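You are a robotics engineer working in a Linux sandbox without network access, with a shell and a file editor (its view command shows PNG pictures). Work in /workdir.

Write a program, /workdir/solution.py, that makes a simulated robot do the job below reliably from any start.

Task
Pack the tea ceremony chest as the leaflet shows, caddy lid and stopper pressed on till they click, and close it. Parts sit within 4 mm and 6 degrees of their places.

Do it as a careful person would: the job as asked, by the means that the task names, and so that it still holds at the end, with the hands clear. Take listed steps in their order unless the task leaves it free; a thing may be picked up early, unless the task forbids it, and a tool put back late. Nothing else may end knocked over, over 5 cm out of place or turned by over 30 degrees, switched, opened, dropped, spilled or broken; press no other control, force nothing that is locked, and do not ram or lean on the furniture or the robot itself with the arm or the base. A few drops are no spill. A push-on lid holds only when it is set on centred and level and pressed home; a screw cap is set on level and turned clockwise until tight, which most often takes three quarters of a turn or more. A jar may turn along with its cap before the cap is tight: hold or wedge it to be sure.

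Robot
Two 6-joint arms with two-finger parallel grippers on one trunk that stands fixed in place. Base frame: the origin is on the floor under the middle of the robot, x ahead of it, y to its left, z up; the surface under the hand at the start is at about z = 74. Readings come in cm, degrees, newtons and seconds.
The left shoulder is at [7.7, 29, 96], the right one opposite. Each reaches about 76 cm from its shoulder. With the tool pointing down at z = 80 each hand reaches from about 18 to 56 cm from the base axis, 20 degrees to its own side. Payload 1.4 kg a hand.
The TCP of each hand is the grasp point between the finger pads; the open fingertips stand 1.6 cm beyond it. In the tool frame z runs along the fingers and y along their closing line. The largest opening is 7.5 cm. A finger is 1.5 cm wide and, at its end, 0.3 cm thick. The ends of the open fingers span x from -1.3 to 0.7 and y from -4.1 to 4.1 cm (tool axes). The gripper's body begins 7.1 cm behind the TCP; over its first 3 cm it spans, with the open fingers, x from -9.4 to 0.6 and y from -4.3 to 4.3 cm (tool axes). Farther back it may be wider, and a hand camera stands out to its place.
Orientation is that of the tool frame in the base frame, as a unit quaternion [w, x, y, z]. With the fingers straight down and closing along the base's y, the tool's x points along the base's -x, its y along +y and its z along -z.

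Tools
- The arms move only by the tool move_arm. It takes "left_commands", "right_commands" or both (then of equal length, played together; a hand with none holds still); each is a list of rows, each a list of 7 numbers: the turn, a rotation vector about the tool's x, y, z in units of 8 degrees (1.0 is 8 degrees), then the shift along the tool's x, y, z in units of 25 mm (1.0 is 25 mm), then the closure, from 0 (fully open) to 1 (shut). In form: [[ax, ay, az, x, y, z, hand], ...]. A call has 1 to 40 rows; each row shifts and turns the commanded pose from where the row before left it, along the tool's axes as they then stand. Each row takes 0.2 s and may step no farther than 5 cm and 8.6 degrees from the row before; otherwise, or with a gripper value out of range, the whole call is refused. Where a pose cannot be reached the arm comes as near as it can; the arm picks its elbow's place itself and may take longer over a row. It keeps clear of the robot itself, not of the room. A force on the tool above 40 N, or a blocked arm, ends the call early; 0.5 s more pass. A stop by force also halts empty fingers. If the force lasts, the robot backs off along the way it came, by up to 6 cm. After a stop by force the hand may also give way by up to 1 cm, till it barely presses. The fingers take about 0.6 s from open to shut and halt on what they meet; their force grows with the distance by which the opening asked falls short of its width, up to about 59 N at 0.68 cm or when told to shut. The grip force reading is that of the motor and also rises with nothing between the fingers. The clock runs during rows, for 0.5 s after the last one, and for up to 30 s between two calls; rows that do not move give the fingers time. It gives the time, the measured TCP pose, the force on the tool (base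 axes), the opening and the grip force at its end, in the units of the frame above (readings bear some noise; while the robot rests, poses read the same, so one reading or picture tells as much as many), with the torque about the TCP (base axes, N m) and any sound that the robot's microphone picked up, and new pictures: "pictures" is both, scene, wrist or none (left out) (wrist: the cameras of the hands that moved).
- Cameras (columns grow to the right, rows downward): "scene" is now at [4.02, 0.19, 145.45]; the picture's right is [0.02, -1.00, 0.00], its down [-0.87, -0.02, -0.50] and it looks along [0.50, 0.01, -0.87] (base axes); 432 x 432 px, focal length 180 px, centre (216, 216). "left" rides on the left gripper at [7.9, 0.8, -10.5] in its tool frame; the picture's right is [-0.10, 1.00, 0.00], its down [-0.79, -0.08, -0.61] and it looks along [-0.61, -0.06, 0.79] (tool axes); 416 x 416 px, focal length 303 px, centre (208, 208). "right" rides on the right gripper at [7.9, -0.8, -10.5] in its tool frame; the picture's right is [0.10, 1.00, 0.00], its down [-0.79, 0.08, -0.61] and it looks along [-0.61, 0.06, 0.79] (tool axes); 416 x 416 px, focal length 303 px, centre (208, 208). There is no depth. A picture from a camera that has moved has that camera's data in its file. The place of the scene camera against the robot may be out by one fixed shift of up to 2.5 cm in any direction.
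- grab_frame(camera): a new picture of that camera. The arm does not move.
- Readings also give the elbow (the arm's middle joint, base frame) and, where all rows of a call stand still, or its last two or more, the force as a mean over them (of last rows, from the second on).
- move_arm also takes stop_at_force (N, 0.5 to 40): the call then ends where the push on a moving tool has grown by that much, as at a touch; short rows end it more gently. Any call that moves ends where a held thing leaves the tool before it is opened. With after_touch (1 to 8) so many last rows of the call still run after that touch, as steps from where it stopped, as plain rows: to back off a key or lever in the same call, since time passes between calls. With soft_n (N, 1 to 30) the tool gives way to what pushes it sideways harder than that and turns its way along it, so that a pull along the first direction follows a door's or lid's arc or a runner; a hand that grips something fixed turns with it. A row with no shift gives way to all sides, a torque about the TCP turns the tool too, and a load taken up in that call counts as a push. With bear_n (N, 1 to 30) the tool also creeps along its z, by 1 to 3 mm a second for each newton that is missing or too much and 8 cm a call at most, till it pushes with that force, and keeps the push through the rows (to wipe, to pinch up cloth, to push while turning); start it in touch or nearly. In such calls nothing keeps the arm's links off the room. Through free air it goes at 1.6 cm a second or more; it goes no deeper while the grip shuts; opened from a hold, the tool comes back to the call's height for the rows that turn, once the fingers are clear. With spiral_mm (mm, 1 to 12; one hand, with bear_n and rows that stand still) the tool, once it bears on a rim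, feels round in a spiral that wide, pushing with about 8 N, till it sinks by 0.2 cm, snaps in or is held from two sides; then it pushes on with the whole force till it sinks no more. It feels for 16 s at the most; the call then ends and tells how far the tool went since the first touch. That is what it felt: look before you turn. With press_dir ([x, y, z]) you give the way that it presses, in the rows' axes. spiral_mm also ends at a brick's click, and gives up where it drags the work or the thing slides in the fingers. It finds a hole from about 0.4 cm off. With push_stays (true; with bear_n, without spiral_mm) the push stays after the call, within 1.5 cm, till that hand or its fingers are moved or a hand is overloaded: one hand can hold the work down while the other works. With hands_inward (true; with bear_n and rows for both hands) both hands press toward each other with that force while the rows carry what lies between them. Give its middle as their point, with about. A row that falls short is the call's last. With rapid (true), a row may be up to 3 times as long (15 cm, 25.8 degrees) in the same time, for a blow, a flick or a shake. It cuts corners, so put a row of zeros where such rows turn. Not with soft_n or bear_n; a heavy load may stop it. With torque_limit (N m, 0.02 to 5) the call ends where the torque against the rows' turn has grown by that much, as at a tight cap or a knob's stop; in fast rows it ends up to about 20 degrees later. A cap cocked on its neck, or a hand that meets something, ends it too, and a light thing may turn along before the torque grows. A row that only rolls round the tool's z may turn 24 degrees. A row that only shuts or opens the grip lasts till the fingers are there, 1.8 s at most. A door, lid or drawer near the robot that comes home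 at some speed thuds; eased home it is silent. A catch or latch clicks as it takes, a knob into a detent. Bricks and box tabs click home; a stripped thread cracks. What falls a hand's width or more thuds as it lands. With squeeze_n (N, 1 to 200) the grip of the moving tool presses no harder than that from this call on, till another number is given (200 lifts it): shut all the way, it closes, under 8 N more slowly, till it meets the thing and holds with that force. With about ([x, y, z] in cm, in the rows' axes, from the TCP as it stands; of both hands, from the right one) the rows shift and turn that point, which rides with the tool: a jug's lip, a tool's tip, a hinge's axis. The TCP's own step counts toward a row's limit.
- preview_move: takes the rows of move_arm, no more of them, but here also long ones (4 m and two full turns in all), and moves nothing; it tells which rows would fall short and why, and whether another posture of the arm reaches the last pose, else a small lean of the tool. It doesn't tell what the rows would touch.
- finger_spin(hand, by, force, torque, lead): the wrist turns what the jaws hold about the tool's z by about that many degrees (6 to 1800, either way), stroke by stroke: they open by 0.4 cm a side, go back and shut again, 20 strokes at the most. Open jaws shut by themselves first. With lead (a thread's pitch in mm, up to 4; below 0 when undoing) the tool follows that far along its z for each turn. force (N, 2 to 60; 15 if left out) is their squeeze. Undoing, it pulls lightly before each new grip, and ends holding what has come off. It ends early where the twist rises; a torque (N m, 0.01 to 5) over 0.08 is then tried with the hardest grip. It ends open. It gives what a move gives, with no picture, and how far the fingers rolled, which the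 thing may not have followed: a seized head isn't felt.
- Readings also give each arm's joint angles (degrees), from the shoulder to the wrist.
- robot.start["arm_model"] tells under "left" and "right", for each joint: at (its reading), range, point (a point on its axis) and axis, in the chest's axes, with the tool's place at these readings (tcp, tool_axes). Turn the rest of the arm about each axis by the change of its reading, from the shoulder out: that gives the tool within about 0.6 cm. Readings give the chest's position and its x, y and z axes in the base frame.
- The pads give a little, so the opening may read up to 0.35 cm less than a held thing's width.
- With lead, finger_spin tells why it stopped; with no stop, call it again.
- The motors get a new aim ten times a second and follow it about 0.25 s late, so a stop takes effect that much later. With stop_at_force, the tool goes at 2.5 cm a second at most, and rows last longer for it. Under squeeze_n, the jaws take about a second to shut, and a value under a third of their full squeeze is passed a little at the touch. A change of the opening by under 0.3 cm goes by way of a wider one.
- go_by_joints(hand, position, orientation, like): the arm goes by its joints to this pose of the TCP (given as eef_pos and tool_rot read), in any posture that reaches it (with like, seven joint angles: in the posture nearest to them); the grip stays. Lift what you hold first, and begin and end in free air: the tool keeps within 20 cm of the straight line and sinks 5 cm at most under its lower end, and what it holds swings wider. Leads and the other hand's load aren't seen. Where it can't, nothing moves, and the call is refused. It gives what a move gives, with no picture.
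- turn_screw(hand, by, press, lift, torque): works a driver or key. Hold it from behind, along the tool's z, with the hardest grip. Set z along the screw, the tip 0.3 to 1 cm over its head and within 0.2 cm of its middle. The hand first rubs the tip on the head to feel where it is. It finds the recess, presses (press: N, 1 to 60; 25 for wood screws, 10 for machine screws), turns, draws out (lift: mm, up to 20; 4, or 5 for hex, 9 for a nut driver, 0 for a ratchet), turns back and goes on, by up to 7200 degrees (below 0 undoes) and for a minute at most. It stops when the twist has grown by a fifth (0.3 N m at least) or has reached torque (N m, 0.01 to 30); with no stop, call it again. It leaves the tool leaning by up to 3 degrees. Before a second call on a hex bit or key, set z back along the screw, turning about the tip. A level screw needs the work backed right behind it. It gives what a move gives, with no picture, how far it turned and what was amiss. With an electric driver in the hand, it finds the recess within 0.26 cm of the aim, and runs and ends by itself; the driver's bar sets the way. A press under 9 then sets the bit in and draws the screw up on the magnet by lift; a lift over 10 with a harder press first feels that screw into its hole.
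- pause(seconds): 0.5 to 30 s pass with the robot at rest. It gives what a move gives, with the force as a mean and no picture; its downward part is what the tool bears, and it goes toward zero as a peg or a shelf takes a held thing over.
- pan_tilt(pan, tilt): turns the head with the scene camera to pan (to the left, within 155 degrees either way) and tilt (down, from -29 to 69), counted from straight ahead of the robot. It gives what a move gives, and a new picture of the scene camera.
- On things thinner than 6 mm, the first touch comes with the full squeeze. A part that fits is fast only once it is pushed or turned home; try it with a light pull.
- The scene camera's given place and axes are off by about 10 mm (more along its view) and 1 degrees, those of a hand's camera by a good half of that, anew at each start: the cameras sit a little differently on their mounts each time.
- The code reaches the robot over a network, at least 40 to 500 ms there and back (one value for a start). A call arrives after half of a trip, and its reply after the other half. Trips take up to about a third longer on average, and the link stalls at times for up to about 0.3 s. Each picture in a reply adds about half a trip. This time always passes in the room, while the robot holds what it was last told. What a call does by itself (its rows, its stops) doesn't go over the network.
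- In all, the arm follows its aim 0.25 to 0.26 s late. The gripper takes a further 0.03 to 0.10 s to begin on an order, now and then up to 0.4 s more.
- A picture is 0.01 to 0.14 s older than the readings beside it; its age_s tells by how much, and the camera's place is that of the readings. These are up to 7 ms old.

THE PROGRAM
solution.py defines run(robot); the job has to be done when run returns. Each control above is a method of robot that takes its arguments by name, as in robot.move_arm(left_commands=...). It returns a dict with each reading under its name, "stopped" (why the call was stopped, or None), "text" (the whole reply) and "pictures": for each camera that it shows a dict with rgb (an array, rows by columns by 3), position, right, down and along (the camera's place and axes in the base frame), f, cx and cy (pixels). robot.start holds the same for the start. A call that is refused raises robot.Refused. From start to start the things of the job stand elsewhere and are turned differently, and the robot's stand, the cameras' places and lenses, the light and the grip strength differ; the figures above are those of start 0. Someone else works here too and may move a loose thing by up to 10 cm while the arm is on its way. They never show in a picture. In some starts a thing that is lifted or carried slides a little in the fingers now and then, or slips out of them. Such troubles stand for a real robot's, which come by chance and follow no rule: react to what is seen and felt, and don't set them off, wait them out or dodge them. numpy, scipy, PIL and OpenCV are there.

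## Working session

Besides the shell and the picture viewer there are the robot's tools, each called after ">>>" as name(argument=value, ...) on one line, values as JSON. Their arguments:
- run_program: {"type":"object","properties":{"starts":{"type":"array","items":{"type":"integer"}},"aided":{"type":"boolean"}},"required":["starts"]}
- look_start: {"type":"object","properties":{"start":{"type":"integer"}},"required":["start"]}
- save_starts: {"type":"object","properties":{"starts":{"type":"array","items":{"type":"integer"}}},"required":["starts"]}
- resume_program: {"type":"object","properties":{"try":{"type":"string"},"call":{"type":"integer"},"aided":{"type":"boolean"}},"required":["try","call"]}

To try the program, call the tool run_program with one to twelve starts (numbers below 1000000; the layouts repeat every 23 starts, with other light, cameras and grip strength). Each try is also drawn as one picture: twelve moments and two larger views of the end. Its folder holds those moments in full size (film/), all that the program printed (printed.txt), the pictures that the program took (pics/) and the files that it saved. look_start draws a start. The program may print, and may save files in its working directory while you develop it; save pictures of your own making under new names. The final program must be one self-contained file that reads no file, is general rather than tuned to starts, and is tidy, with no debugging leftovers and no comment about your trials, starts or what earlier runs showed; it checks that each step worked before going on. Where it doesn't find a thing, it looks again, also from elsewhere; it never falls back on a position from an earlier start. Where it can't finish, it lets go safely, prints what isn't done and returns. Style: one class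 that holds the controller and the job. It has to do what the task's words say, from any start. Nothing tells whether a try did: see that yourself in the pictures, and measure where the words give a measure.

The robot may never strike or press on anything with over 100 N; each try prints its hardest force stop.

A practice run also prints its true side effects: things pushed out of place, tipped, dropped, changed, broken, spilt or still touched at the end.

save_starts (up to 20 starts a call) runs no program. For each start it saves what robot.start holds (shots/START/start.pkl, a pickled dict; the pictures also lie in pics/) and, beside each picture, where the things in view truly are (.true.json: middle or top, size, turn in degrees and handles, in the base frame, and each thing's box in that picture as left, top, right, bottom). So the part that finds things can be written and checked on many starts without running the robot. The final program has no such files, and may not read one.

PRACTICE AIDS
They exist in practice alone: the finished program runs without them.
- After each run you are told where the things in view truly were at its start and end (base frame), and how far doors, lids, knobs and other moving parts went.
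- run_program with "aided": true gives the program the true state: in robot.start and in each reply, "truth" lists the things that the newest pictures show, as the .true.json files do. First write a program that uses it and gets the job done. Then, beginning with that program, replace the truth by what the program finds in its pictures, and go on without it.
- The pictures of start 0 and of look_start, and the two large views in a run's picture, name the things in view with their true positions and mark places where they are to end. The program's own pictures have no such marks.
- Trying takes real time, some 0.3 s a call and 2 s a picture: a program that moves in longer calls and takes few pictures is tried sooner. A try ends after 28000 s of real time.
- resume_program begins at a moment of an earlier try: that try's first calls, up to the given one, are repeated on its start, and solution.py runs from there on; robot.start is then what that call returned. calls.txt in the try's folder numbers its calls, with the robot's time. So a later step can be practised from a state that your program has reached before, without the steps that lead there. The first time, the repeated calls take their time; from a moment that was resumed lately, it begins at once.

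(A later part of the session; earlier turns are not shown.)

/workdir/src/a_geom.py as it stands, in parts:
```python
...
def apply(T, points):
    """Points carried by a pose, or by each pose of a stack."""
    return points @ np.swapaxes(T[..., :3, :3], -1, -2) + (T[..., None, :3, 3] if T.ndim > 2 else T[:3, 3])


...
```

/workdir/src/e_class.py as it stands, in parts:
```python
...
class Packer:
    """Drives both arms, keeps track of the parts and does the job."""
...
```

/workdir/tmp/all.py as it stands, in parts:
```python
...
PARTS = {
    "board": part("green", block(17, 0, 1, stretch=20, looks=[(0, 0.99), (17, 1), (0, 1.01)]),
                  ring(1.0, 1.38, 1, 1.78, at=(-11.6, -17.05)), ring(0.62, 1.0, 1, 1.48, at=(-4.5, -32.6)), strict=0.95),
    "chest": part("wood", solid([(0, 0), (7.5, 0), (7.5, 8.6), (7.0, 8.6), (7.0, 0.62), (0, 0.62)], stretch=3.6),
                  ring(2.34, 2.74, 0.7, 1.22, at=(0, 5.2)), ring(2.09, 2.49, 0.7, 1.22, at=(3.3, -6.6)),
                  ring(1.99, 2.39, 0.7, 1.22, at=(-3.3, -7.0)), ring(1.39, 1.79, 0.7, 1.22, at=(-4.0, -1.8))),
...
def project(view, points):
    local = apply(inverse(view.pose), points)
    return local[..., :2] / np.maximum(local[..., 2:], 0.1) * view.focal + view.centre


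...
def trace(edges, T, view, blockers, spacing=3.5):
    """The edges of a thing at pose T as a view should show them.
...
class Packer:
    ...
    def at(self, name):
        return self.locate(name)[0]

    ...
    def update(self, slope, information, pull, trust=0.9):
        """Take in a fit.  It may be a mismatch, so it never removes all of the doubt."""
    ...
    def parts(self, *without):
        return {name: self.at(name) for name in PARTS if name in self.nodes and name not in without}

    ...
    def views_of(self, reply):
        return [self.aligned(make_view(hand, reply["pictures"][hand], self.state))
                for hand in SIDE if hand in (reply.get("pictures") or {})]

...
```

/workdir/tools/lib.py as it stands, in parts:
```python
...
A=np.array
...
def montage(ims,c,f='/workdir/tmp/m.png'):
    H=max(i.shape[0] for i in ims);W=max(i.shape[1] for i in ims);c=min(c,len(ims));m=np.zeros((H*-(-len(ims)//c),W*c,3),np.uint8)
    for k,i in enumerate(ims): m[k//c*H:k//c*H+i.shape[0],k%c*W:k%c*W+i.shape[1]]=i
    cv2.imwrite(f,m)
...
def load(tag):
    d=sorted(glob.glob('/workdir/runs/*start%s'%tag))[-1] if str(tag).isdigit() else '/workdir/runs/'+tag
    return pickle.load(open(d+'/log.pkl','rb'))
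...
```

```bash
cd /workdir && cat > tools/n.sh <<'E'
#!/bin/sh
# n.sh run [first last]: short notes
awk -v a=${2:-0} -v b=${3:-99999} '$1+0>=a && $1+0<=b' /workdir/runs/$1/notes.txt | grep -v -e " cand " -e clear_away -e "see chest" | sed -E 's/ [0-9]+s +/ /; s/\[ +/[/g; s/ +\]/]/g; s/ +/ /g; s/([ [-])0\.([0-9])/\1.\2/g'
E
chmod +x tools/n.sh; tools/n.sh 019_start13 | grep -v -e "see " -e park | cut -c1-130; tools/n.sh 019_start19 | head -30;  tools/n.sh 019_start11 0 45
```

```text
16 == chest <lambda>
16 pick lid right h2.2 p10 last at [34.36 1.91 74.99] t0 TRUE [35.0, 2.0, 76.3] 0
22 settle 0 [.03 .04 -.01]
23 picked lid True w 1.56
34 == chest g
34 pick chest right h7.0 p15 last at [52.36 1.82 75.03] t0 TRUE [53.0, 2.0, 79.3] 0
44 settle 4 [.12 .13 .22]
45 picked chest True w .58
50 == tube pack
50 pick tube right h3.7 p45 last at [62.04 -36.22 74.47] t17 TRUE [63.2, -36.3, 76.9] 17
58 settle 2 [.01 -.16 -.02]
59 picked tube True w 3.92
74 settle 4 [.01 .01 .02]
77 @dipped tool [-.06 0. .4] F [-1.6, -1.3, 1.2] bel [-.05 -.03 .4] t1.1 TRUE [.1 -.1 .28] t3
78 @lowered tool [-.06 .09 .08] F [.3, 2.3, -1.9] bel [-.05 .08 .08] t0.4 TRUE [-0. 0. -.02] t2
83 SITS tube True bel [-.02 -.02 -.03] t1.1 TRUE [-0. -.1 -.02] t0
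83 == bowl pack
83 pick bowl right h4.7 p15 last at [50.63 -17.74 75.] t0 TRUE [51.3, -17.5, 77.8] 0
89 settle 0 [.04 -0. -.05]
90 picked bowl True w .48
103 settle 2 [-.02 -.01 .02]
106 @dipped tool [-.19 -.13 .34] F [-3.7, -2.4, -1.1] bel [-.01 -.06 .32] t0.6 TRUE [0. -.1 .28] t2
107 @lowered tool [.12 .06 -.06] F [.6, .9, -.6] bel [.15 .06 -.08] t0.4 TRUE [.1 0. -.02] t1
112 SITS bowl True bel [.1 -.07 -.13] t0.5 TRUE [.1 -.1 -.02] t0
112 == holder pack
112 pick holder left h3.3 p5 last at [39.08 26.9 75.] t0 TRUE [39.6, 27.0, 77.0] 0
120 settle 1 [-.04 -.04 -.02]
121 picked holder True w 2.48
137 settle 5 [0. -.03 .04]
140 @dipped tool [.07 -.06 .79] F [.1, -1.1, .6] bel [.06 -.07 .79] t0.5 TRUE [.1 -.1 .98] t0
141 @lowered tool [-.05 .06 -.06] F [.3, .1, -.1] bel [-.06 .06 -.06] t0.2 TRUE [0. -0. .08] t0
146 SITS holder True bel [-0. .08 -.07] t0.8 TRUE [0. -0. -.02] t0
146 == jar pack
146 pick jar right h4.8 p10 last at [33.56 -19.5 75.] t0 TRUE [34.3, -19.3, 77.5] 0
153 settle 0 [-.05 -.02 0.]
154 picked jar True w 1.92
173 settle 8 [-.11 .08 -.01]
176 settle 1 [-.11 .08 -.03]
183 settle 5 [-.09 .04 -.04]
186 @dipped tool [-.07 .09 .42] F [-4.9, -2.8, -.7] bel [-.11 .06 .42] t0.8 TRUE [-0. 0. .38] t1
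187 @lowered tool [.01 -.02 .02] F [1.0, .7, 2.1] bel [.01 -.03 .02] t0.2 TRUE [.1 -.1 -.02] t1
192 SITS jar True bel [.04 -.02 .03] t1.1 TRUE [.1 -.1 -.02] t0
192 == stopper pack
192 pick stopper right h1.7 p10 last at [36.96 -29.1 75.] t0 TRUE [37.7, -28.9, 76.1] 0
202 settle 4 [.1 -.02 -.02]
203 picked stopper True w 1.66
221 settle 6 [-.02 .02 .1]
226 settle 3 [.03 .02 .07]
229 @dipped tool [.02 .07 .55] F [-.7, -.5, .5] bel [-.13 -.04 .53] t1.5 TRUE [-.2 -.1 .78] t2
230 @lowered tool [.11 .15 .24] F [3.3, 2.4, .4] bel [.01 .1 .24] t1.4 TRUE [-.1 .1 .38] t1
231 @home tool [.11 .11 -.1] F [.3, .1, 1.3] bel [.01 .07 -.1] t1.7 TRUE [0. 0. .08] t1
232 @press 3 tool [.08 .07 -.16] F [1.5, .7, 2.1] bel [-.02 .03 -.16] t1.5 TRUE [0. 0. .08] t1
233 ODD {'heard': 'snap'}
233 @press 6 tool [-.02 .01 -.28] F [.9, 1.1, 4.0] bel [-.13 -.04 -.28] t1.3 TRUE [0. -.1 -.02] t1
234 @press 10 tool [-.06 .01 -.38] F [-.8, -.2, 7.4] bel [-.18 -.04 -.38] t1.1 TRUE [0. -.1 -.02] t1
235 @press 14 tool [-.09 -.01 -.42] F [-.5, .5, 10.3] bel [-.2 -.06 -.43] t1.1 TRUE [0. -.1 -.02] t1
236 @press 18 tool [-.11 -.03 -.49] F [.3, .3, 14.5] bel [-.23 -.08 -.49] t0.9 TRUE [0. 0. -.02] t1
237 @press 23 tool [-.27 -.14 -.69] F [1.0, 3.8, 19.8] bel [-.4 -.19 -.7] t0.6 TRUE [0. 0. -.02] t1
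238 @press 28 tool [-.42 -.22 -.86] F [1.4, 2.5, 24.2] bel [-.55 -.28 -.87] t0.2 TRUE [0. 0. -.02] t0
243 SITS stopper True bel [-.11 -.09 -.03] t0.2 TRUE [0. 0. -.02] t0
243 == pad pack
243 pick pad right h1.0 p15 last at [60.63 -25.37 75.03] t0 TRUE [61.3, -25.1, 75.4] 0
248 ERR pick the pad is not where it was
258 searched pad 9 [60.67 -25.33 75.03] TRUE [61.3, -25.1, 75.4]
258 pick pad right h1.0 p15 last at [60.67 -25.33 75.03] t0 TRUE [61.3, -25.1, 75.4] 0
268 settle 4 [-.14 -.01 -0.]
269 picked pad True w 4.08
288 settle 7 [-.01 .03 .02]
291 @dipped tool [.02 .07 -.02] F [-.1, -.4, .6] bel [-.02 .04 .33] t0.5 TRUE [-.2 -.1 .4] t1
296 SITS pad True bel [-.13 -.05 .26] t1.1 TRUE [-.2 -.2 .4] t0
296 == whisk pack
296 pick whisk right h5.8 p15 last at [36.55 -36.97 74.] t0 TRUE [37.3, -36.7, 77.4] 0
304 settle 2 [.02 -.06 -.05]
305 picked whisk True w 1.68
323 settle 7 [-.07 .03 -0.]
326 settle 1 [-.02 -.01 .07]
331 settle 3 [.05 .01 .09]
334 @dipped tool [.36 .05 4.58] F [2.1, 2.0, 2.3] bel [.14 -.02 4.57] t2.1 TRUE [.3 .1 4.5] t2
335 @lowered tool [-.04 -.15 3.83] F [3.7, 2.0, -.9] bel [-.11 -.18 3.82] t0.8 TRUE [0. -.1 3.7] t1
336 @home tool [-.05 -0. .05] F [.1, .1, 3.2] bel [-.13 -.04 .05] t0.7 TRUE [.1 0. .1] t1
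341 SITS whisk True bel [-.02 .04 .12] t1.1 TRUE [.1 .1 .1] t0
341 == caddy pack
341 pick caddy right h2.3 p15 last at [49.75 -27.69 74.99] t0 TRUE [50.4, -27.5, 76.6] 0
349 settle 2 [.03 -.01 -.06]
350 picked caddy True w 4.42
370 settle 8 [.06 .09 .14]
380 settle 8 [.06 .09 .08]
390 settle 8 [.04 .07 .08]
393 @dipped tool [.11 .13 .38] F [-2.3, -1.8, 4.3] bel [.09 .11 .39] t1.6 TRUE [.1 .1 .32] t2
394 @home tool [.06 .14 .36] F [-6.2, -4.8, 3.9] bel [.03 .13 .36] t1.3 TRUE [.1 .1 .32] t2
399 SITS caddy False bel [.09 .17 .42] t0.6 TRUE [.1 .2 .42] t0
399 pick caddy right h2.3 p15 last at [40.72 4.76 78.06] t1 TRUE [41.3, 4.9, 79.7] 0
407 settle 2 [.03 .02 .02]
408 picked caddy True w 4.40
427 settle 8 [-.05 .04 .06]
430 @dipped tool [.11 .13 .44] F [.7, .8, 5.8] bel [.07 .12 .44] t1.0 TRUE [.1 .1 .32] t2
431 @home tool [.14 .24 .39] F [.4, 1.3, 6.6] bel [.1 .23 .39] t1.3 TRUE [.2 .1 .32] t1
436 SITS caddy False bel [.15 .2 .42] t0.9 TRUE [.2 .2 .42] t0
436 pick caddy right h2.3 p15 last at [40.78 4.81 78.07] t1 TRUE [41.4, 4.9, 79.7] 0
443 settle 1 [-.03 .01 .03]
444 picked caddy True w 4.42
461 settle 6 [-0. -.03 .05]
464 @dipped tool [.09 .13 .33] F [-5.4, -5.3, 3.3] bel [.05 .1 .33] t0.7 TRUE [0. .1 .42] t0
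465 @home tool [.16 .17 .42] F [2.6, 2.7, 4.2] bel [.12 .16 .43] t1.3 TRUE [0. .1 .42] t0
470 SITS caddy False bel [.11 .1 .41] t1.1 TRUE [.1 .1 .42] t0
470 ERR persist the caddy could not be brought to its place
470 Traceback (most recent call last):
 File "solution.py", line 2052, in run
 try: _run(_Rec(robot))
 ~~~~^^^^^^^^^^^^^
 File "solution.py", line 1979, in run
 Packer(robot).work()
 ~~~~~~~~~~~~~~~~~~^^
 File "solution.py", line 1973, in work
 self.persist(name, self.pack)
 ~~~~~~~~~~~~^^^^^^^^^^^^^^^^^
 File "solution.py", line 2013, in g
 try: r = f(s, *a, **k)
 ~^^^^^^^^^^^^
 File "solution.py", line 1984, in _stop
 return _p(self, name, step, 3)
 File "solution.py", line 1898, in persist
 raise RuntimeError("the %s could not be brought to its place" % name)
RuntimeError: the caddy could not be brought to its place

25 == chest <lambda>
25 pick lid left h2.2 p10 last at [33.98 1.91 75.03] t0 TRUE [35.0, 2.0, 76.3] 0
28 see lid True l86/298 
30 see lid True l81/305 
35 settle 4 [-.07 .1 .03]
36 picked lid True w 1.57
38 see lid True l80/242 
39 ODD {'stopped': 'stopped in row 18 (left hand): the held thing left the tool; the commanded pose is now the measured one', 'stopped in row 18 (left hand)': 'the held thing left the tool; the commanded pose is now the measured one'}
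39 ERR set_down the lid slipped out of the fingers
66 ERR search the lid is nowhere to be seen
91 ERR search the lid is nowhere to be seen
91 ERR persist the lid could not be brought to its place
91 Traceback (most recent call last):
 File "solution.py", line 2052, in run
 try: _run(_Rec(robot))
 ~~~~^^^^^^^^^^^^^
 File "solution.py", line 1979, in run
 Packer(robot).work()
 ~~~~~~~~~~~~~~~~~~^^
 File "solution.py", line 1970, in work
 ~~~~~~~~~~~~^^^^^^^^^^^^^^^^^^^^^^^
 File "solution.py", line 2013, in g
 try: r = f(s, *a, **k)
 ~^^^^^^^^^^^^
 File "solution.py", line 1984, in _stop
 return _p(self, name, step, 3)
 File "solution.py", line 1898, in persist
 raise RuntimeError("the %s could not be brought to its place" % name)
RuntimeError: the lid could not be brought to its place

25 == chest <lambda>
25 pick lid right h2.2 p10 last at [34.45 2.38 74.99] t0 TRUE [35.0, 2.0, 76.3] 0
28 see lid True r53/301 r53/314 r53/314 
30 see lid True r52/308 r53/316 r52/309 
32 settle 1 [-.02 -.04 .02]
34 ERR pick the fingers missed the lid
38 park right
45 searched lid 10 [34.59 8.57 75.] TRUE [35.1, 8.2, 76.3]
45 pick lid right h2.2 p10 last at [34.59 8.57 75.] t0 TRUE [35.1, 8.2, 76.3] 0
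45 park left
 File "solution.py", line 2052, in run
 try: _run(_Rec(robot))
 ~~~~^^^^^^^^^^^^^
 File "solution.py", line 1979, in run
 Packer(robot).work()
 ~~~~~~~~~~~~~~~~~~^^
 File "solution.py", line 1973, in work
 self.persist(name, self.pack)
 ~~~~~~~~~~~~^^^^^^^^^^^^^^^^^
 File "solution.py", line 2013, in g
 try: r = f(s, *a, **k)
 ~^^^^^^^^^^^^
 File "solution.py", line 1984, in _stop
 return _p(self, name, step, 3)
 File "solution.py", line 1898, in persist
 raise RuntimeError("the %s could not be brought to its place" % name)
RuntimeError: the caddy could not be brought to its place
```

View /workdir/runs/019_start19/film.png

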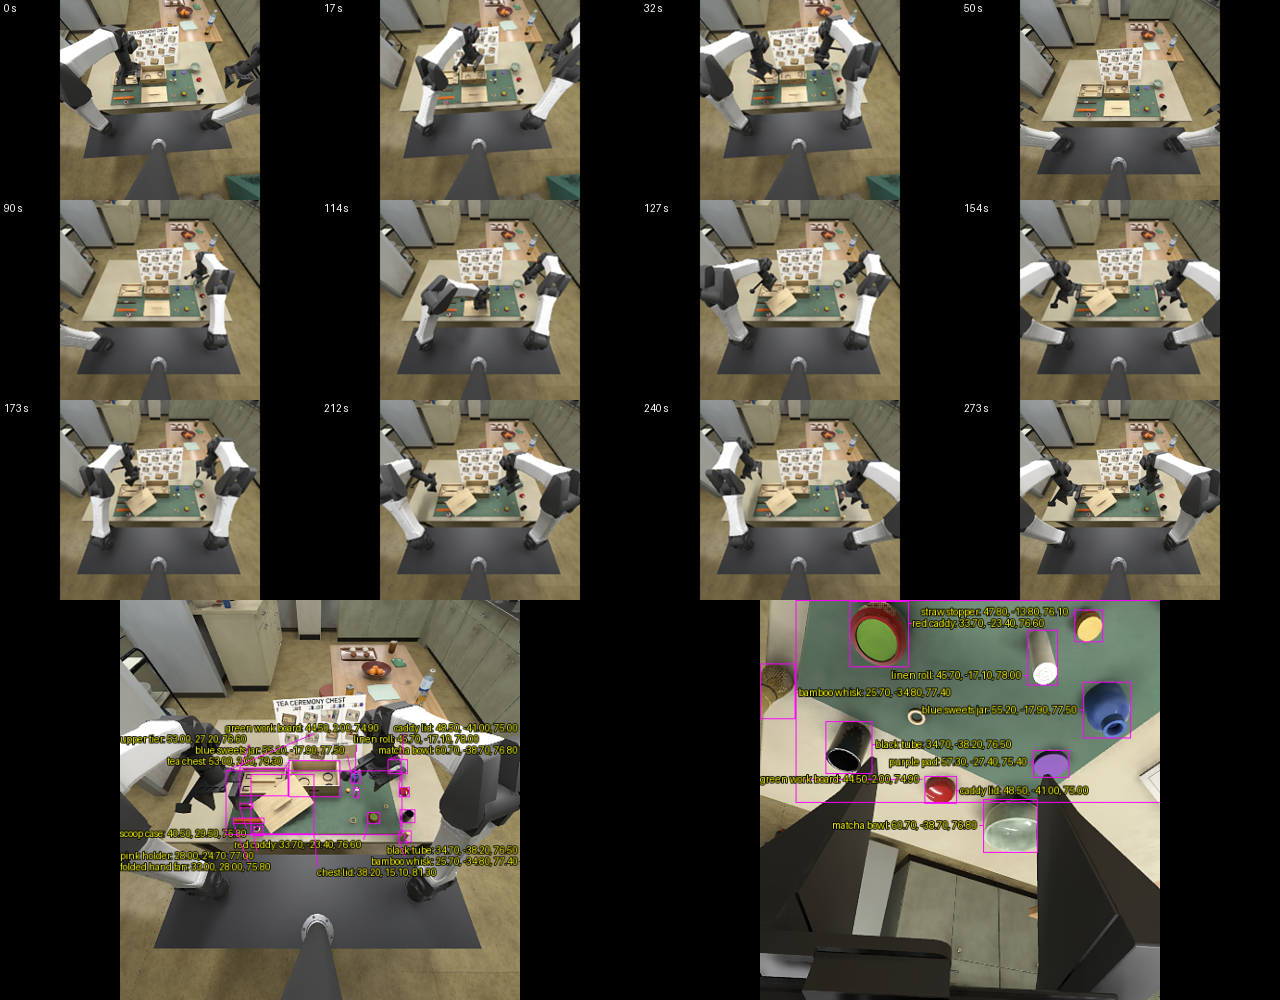

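```bash
cd /workdir && python - <<'E'
import pickle
l=pickle.load(open('runs/019_start19/log.pkl','rb'))
for i in range(36,44):
    n,k,r=l[i]; print(i,n,len(k.get('left_commands',[])),r['clock'],r.get('left_eef_pos'),r.get('left_grip_width'),r.get('left_finger_force'),r.get('heard'),[(t['centre'],t['tilt'],t['yaw']) for t in r.get('truth',[]) if t['name']=='chest lid'])
l=pickle.load(open('runs/017_start19/log.pkl','rb'))
for i in range(34,42):
    n,k,r=l[i]; print(i,n,len(k.get('left_commands',[])),r['clock'],r.get('left_eef_pos'),r.get('left_grip_width'),r.get('left_finger_force'),r.get('heard'))
E
tools/n.sh 019_start0 | grep -e SITS -e ODD -e ERR -e NOW -e " pick " | cut -c1-110;  tools/n.sh 019_start11 | grep -e SITS -e ODD -e ERR -e NOW| cut -c1-110; tools/n.sh 019_start13 244 270 | grep "see pad"
```

```text
36 move_arm 1 118.0 [33.91, -0.61, 78.74] 1.57 27.1 None [([35.0, 2.0, 76.3], 0, -90.0)]
37 move_arm 6 119.8 [33.83, -0.39, 82.74] 1.57 27.5 None [([34.8, 2.1, 80.2], 0, -90.0)]
16 pick lid left h2.2 p10 last at [36.46 1.9 74.97] t0 TRUE [35.0, 2.0, 76.3] 0
34 pick chest left h7.0 p25 last at [54.47 1.72 75.05] t0 TRUE [53.0, 2.0, 79.3] 0
50 pick tube right h3.7 p-10 last at [37.34 -36.8 74.46] t16 TRUE [36.3, -37.4, 76.9] 16
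154 SITS tube False bel [.35 -.26 -.16] t1.3 TRUE [.08 -.06 -.02] t0
154 pick tube right h4.4 p-15 last at [43.01 -6.93 75.38] t1 TRUE [41.4, -6.5, 78.1] 0
264 SITS tube True bel [.03 -.11 -.12] t2.8 TRUE [-.11 .04 -.02] t0
264 pick bowl right h4.7 p15 last at [51.93 -20.11 75.] t0 TRUE [50.7, -19.8, 77.8] 0
299 SITS bowl True bel [.04 -.07 -.15] t0.4 TRUE [-.11 -.1 -.02] t0
299 pick holder left h3.3 p5 last at [27.84 27.47 74.] t0 TRUE [26.1, 27.4, 76.0] 0
337 SITS holder True bel [.07 .09 -.06] t0.1 TRUE [.07 .07 -.02] t0
337 pick jar right h4.7 p5 last at [28.88 -19.42 75.03] t1 TRUE [27.6, -19.4, 77.5] 0
385 SITS jar True bel [.03 -.07 0.] t0.6 TRUE [.07 -.14 -.02] t0
385 pick stopper right h1.7 p25 last at [65.02 -34.06 74.] t0 TRUE [63.8, -33.7, 75.1] 0
420 ODD {'heard': 'snap'}
421 ODD {'heard': 'pop'}
422 ODD {'heard': 'snap'}
424 ODD {'heard': 'pop'}
428 SITS stopper True bel [.01 -.04 .05] t0.7 TRUE [0. 0. .08] t0
428 pick pad right h1.0 p20 last at [62.38 -28.59 75.1] t0 TRUE [61.2, -28.2, 75.4] 0
471 SITS pad False bel [.1 .12 .31] t1.7 TRUE [.1 .2 .4] t0
471 pick pad right h1.0 p20 last at [39.47 5.45 77.11] t2 TRUE [37.9, 5.5, 77.6] 0
505 SITS pad False bel [.19 .05 .37] t1.0 TRUE [.2 .1 .4] t0
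505 pick pad right h1.0 p15 last at [39.47 5.3 77.19] t1 TRUE [38.0, 5.4, 77.6] 0
542 SITS pad True bel [-.05 .02 .29] t1.2 TRUE [-.1 0. .4] t0
542 pick whisk right h5.8 p15 last at [31.3 -30.08 75.] t0 TRUE [30.2, -30.0, 78.4] 0
574 SITS whisk True bel [-.11 .01 .14] t0.8 TRUE [-.2 0. .1] t0
574 pick caddy right h2.3 p15 last at [36.71 -21.32 75.] t0 TRUE [35.5, -21.2, 76.6] 0
632 SITS caddy False bel [.09 .1 .45] t1.0 TRUE [.2 .2 .42] t0
632 pick caddy right h2.3 p15 last at [39.51 5.4 78.07] t1 TRUE [38.0, 5.6, 79.7] 0
689 SITS caddy False bel [.14 .12 .45] t0.9 TRUE [.2 .2 .42] t0
689 pick caddy right h2.3 p15 last at [39.51 5.39 78.07] t1 TRUE [38.0, 5.6, 79.7] 0
728 SITS caddy False bel [.16 .18 .43] t0.9 TRUE [.2 .2 .42] t0
728 ERR persist the caddy could not be brought to its place
34 ERR pick the fingers missed the lid
116 SITS tube True bel [.1 -.16 -.11] t1.1 TRUE [-.02 -.16 -.02] t0
157 SITS bowl True bel [-.06 0. -.11] t0.5 TRUE [-.11 -.1 -.02] t0
196 SITS holder True bel [.06 .06 -.05] t0.7 TRUE [.07 -.03 -.02] t0
242 SITS jar True bel [-.03 -.02 -0.] t0.9 TRUE [-0. -.01 -.02] t0
287 ODD {'heard': 'snap'}
299 SITS stopper True bel [-.07 -.15 .01] t1.2 TRUE [0. 0. -.02] t0
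337 SITS pad True bel [.05 .1 .09] t1.6 TRUE [.01 -.1 .4] t0
378 SITS whisk True bel [.21 .17 .14] t1.1 TRUE [.19 .12 .1] t0
438 SITS caddy False bel [.56 .21 .72] t1.5 TRUE [.85 .58 .42] t0
477 SITS caddy False bel [.09 .25 .45] t0.2 TRUE [.07 .31 .42] t0
516 SITS caddy False bel [.1 .19 .43] t0.9 TRUE [.08 .21 .42] t0
516 ERR persist the caddy could not be brought to its place
246 see pad True r91/59 
248 see pad False r3/80 r4/70 
261 see pad True r97/61 
263 see pad True r38/71 r77/72 Traceback (most recent call last):
  File "<stdin>", line 4, in <module>
KeyError: 'clock'
```

```bash
cd /workdir && python - <<'E'
import pickle
for f,R in (('019',range(38,44)),('017',range(35,41))):
  l=pickle.load(open('runs/%s_start19/log.pkl'%f,'rb'))
  for i in R:
    n,k,r=l[i]; print(i,n,len(k.get('left_commands',[])),r.get('clock'),r.get('left_eef_pos'),r.get('left_grip_width'),r.get('left_finger_force'),r.get('heard'),[(t['centre'],t['tilt'],t['yaw'],t['foot_top_z']) for t in r.get('truth',[]) if t['name']=='chest lid'])
E
tools/n.sh 019_start0 410 428 | cut -c1-130;  tools/n.sh 019_start0 58 154 | cut -c1-130
```

```text
38 grab_frame 0 None None None None None [([34.8, 2.1, 80.2], 0, -90.0, [78.8, 81.5])]
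39 move_arm 40 124.3 [44.1, 22.23, 90.07] 0.0 17.0 None [([38.2, 15.1, 81.3], 27, -58.0, [74.4, 88.2])]
40 move_arm 0 125.7 [44.1, 22.21, 90.06] 0.0 16.8 None [([38.2, 15.1, 81.3], 27, -58.0, [74.4, 88.2])]
41 go_by_joints 0 126.6 [44.11, 22.26, 90.07] 0.0 16.6 None [([38.2, 15.1, 81.3], 27, -58.0, [74.4, 88.2])]
42 move_arm 19 131.1 [42.26, 18.95, 93.78] 7.49 0.1 None [([38.2, 15.1, 81.3], 27, -58.0, [74.4, 88.2])]
43 go_by_joints 0 131.9 [42.29, 18.99, 93.8] 7.49 0.0 None [([38.2, 15.1, 81.3], 27, -58.0, [74.4, 88.2])]
35 move_arm 40 123.5 [39.19, 57.76, 81.8] 1.57 27.8 None [([39.6, 55.7, 78.9], 0, 45.0, [77.5, 80.3])]
36 grab_frame 0 None None None None None [([39.6, 55.7, 78.9], 0, 45.0, [77.5, 80.3])]
37 move_arm 5 125.2 [39.09, 58.25, 78.64] 1.57 27.9 None [([39.6, 56.0, 75.8], 0, 45.0, [74.4, 77.1])]
38 grab_frame 0 None None None None None [([39.6, 56.0, 75.8], 0, 45.0, [74.4, 77.1])]
39 move_arm 3 126.6 [39.09, 58.09, 78.12] 1.57 28.6 None [([39.5, 56.0, 75.3], 0, 45.0, [74.0, 76.6])]
40 move_arm 1 127.4 [39.04, 58.18, 78.21] 1.57 28.5 None [([39.5, 56.0, 75.3], 0, 45.0, [74.0, 76.6])]
412 settle 8 [.03 .01 -.02]
414 see jar None - r55/9 - r32/10 bel [.04 -.1 .04] t0.3 TRUE [.07 -.14 -.02] t0
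414 see stopper True - r67/39 - r68/38 - r66/38 bel [.09 .06 .98] t1.6 TRUE [-.1 0. 1.08] t1
415 @dipped tool [.01 .01 .62] F [-.4, -.7, 1.2] bel [.03 -.03 .63] t1.3 TRUE [-.2 0. .78] t1
416 @lowered tool [.04 .12 -.06] F [-1.9, -1.2, 2.0] bel [.04 .08 -.06] t0.5 TRUE [-.1 0. .08] t0
417 @press 3 tool [.02 .11 -.09] F [-.2, -1.7, 2.6] bel [.02 .08 -.09] t0.5 TRUE [-.1 0. .08] t0
418 @press 6 tool [0. .07 -.12] F [.2, -.3, 3.4] bel [0. .04 -.12] t0.5 TRUE [-.1 0. .08] t0
419 @press 10 tool [-.06 .03 -.18] F [.8, .4, 8.3] bel [-.06 0. -.18] t0.4 TRUE [-.1 0. .08] t0
420 ODD {'heard': 'snap'}
420 @press 14 tool [-.12 -.06 -.28] F [-1.4, -1.2, 12.4] bel [-.14 -.1 -.28] t0.2 TRUE [-.1 0. .08] t0
421 ODD {'heard': 'pop'}
421 @press 18 tool [-.16 -.06 -.34] F [-.3, -.6, 17.6] bel [-.17 -.09 -.34] t0.2 TRUE [-.1 0. .08] t0
422 ODD {'heard': 'snap'}
422 @press 23 tool [-.33 -.24 -.51] F [-.1, -.1, 20.2] bel [-.35 -.28 -.51] t0.7 TRUE [-.1 0. -.02] t0
423 @press 28 tool [-.57 -.42 -.92] F [.4, .0, 22.4] bel [-.61 -.47 -.93] t1.5 TRUE [-.1 0. -.02] t0
424 ODD {'heard': 'pop'}
428 see stopper True l81/22 r72/59 bel [.01 -.04 .05] t0.7 TRUE [0. 0. .08] t0
428 SITS stopper True bel [.01 -.04 .05] t0.7 TRUE [0. 0. .08] t0
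428 == pad pack
428 pick pad right h1.0 p20 last at [62.38 -28.59 75.1] t0 TRUE [61.2, -28.2, 75.4] 0
59 see tube True r24/164 r57/161 r61/148 
59 park left
67 see tube True l90/18 r52/163 l92/18 r53/164 l95/19 r53/163 bel [-.08 .18 9.38] t3.0 TRUE [-.11 .24 8.98] t3
70 see tube True l59/26 r49/164 l55/28 r54/166 l61/23 r57/164 bel [-.1 -.03 1.32] t0.2 TRUE [-.21 .05 .98] t0
73 settle 3 [-.05 -.03 -.11]
75 see tube True l47/25 r49/163 l65/30 r62/163 l71/29 r59/167 bel [.21 -.08 1.31] t1.3 TRUE [-.01 .14 .48] t1
83 settle 8 [.01 -.11 .01]
85 see tube True l49/19 r63/163 l58/19 r64/163 l69/25 r63/163 bel [.18 -.03 .95] t1.9 TRUE [-.01 .14 .08] t1
93 settle 8 [-.05 -.09 .08]
95 see tube True l56/23 r68/162 bel [.12 -.05 1.02] t1.8 TRUE [-.11 .14 .18] t1
96 @dipped tool [.12 .02 .7] F [-1.5, -2.9, 3.1] bel [.14 -.07 .72] t2.0 TRUE [-.01 .14 -.02] t1
97 @lowered tool [.1 -.04 .7] F [1.8, 1.4, 2.2] bel [.14 -.06 .71] t0.8 TRUE [-.01 .14 -.02] t1
98 @lowered tool [.14 -.14 .62] F [-1.8, -.5, 7.0] bel [.18 -.16 .63] t0.8 TRUE [-.01 .14 -.02] t1
102 settle 3 [.01 -.05 -.06]
104 see tube True l45/23 r60/162 l51/23 r61/165 l65/23 r61/163 bel [.14 -.13 .9] t0.7 TRUE [-.11 .04 .08] t1
106 settle 2 [-.04 .06 .01]
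108 see tube True l48/24 r59/160 l48/25 r60/166 l55/27 r65/158 bel [.2 -.17 1.15] t0.6 TRUE [.09 .14 .18] t1
116 settle 8 [-.01 -.06 .02]
118 see tube True l44/32 r64/159 l69/43 r67/161 l57/24 r67/162 bel [.38 -.17 .91] t1.3 TRUE [.09 .04 -.02] t2
119 @dipped tool [.4 -.17 .85] F [-.3, -1.7, 2.7] bel [.38 -.19 .86] t1.4 TRUE [.09 .04 -.02] t2
120 @lowered tool [.24 -.24 .75] F [-.9, -3.9, 5.0] bel [.27 -.24 .76] t0.5 TRUE [.09 .04 -.02] t1
121 @lowered tool [.25 -.24 .74] F [-.8, -2.5, 5.9] bel [.28 -.24 .74] t0.6 TRUE [-.01 .04 -.02] t1
130 settle 8 [-.06 .07 .05]
132 see tube True l45/36 r53/163 l70/43 r65/163 l73/44 r63/163 bel [.03 .18 .15] t2.9 TRUE [.09 .24 .08] t2
140 settle 8 [-.01 .11 .1]
142 see tube True l53/36 r56/166 l59/38 r62/169 l68/40 r64/169 bel [.04 .32 1.05] t1.8 TRUE [.19 .24 .88] t3
145 settle 3 [-.02 -.02 -.01]
147 see tube True l53/37 r58/164 l63/37 r60/170 l68/38 r62/167 bel [.14 .08 .92] t0.8 TRUE [.29 .04 .78] t3
148 @dipped tool [-.02 -.06 .44] F [-3.7, -4.7, 1.8] bel [-.04 -.04 .44] t0.5 TRUE [.08 -.06 .38] t2
149 @lowered tool [-.04 -.1 .03] F [.7, .6, 2.7] bel [-.05 -.1 .03] t0.2 TRUE [.08 -.06 -.02] t2
154 see tube True l77/52 r46/120 l75/52 r63/119 l79/49 r46/129 bel [.35 -.26 -.16] t1.3 TRUE [.08 -.06 -.02] t0
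154 SITS tube False bel [.35 -.26 -.16] t1.3 TRUE [.08 -.06 -.02] t0
154 pick tube right h4.4 p-15 last at [43.01 -6.93 75.38] t1 TRUE [41.4, -6.5, 78.1] 0
```

```bash
cd /workdir/tools && cat > snapview.py <<'E'
from lib import *
import lib
def restore(tag,i):
    S=pickle.load(open('/workdir/runs/%s/snaps.pkl'%tag,'rb'));k=max(j for j in S if j<=i)
    P=Packer.__new__(Packer);vars(P).update(pickle.loads(S[k]));return P
def views_at(P,log,i):
    out=[]
    while log[i][0]=='grab_frame': out=P.views_of(log[i][2])+out;i-=1
    return out
def crop(P,v,names,size=400,pad=1.25,T=None,marks=True):
    n=names[0];T=P.at(n) if T is None else T;c=project(v,apply(T,PARTS[n].points));m=(c.min(0)+c.max(0))/2;r=max(np.ptp(c,axis=0).max()/2*pad,25);s=size/2/r
    im=cv2.warpAffine((255*(v.rgb/255).clip(0,1)**.7).astype(np.uint8)[...,::-1],A([[s,0,size/2-s*m[0]],[0,s,size/2-s*m[1]]]),(size,size),flags=cv2.INTER_CUBIC)
    for k,x in enumerate(names if marks else []):
        t=trace(PARTS[x].edges,T if k==0 else P.at(x),v,{**P.parts(),n:T})
        for u in t.pixels: cv2.circle(im,tuple(((u-m)*s+size/2).round().astype(int).tolist()),1,[(255,0,255),(255,255,0),(0,255,0)][min(k,2)],-1)
    return im
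if __name__=='__main__':
    tag=sys.argv[1];names=sys.argv[2].split(',');log=load(tag);ims=[]
    for i in map(int,sys.argv[3:]):
        P=restore(tag,i)
        for v in views_at(P,log,i): ims.append(crop(P,v,names,int(os.environ.get('size',380)),float(os.environ.get('pad',1.35))))
    montage(ims,4)
E
python snapview.py 019_start0 tube,chest 55 59 67 75 154
```

```text
(no output)
```

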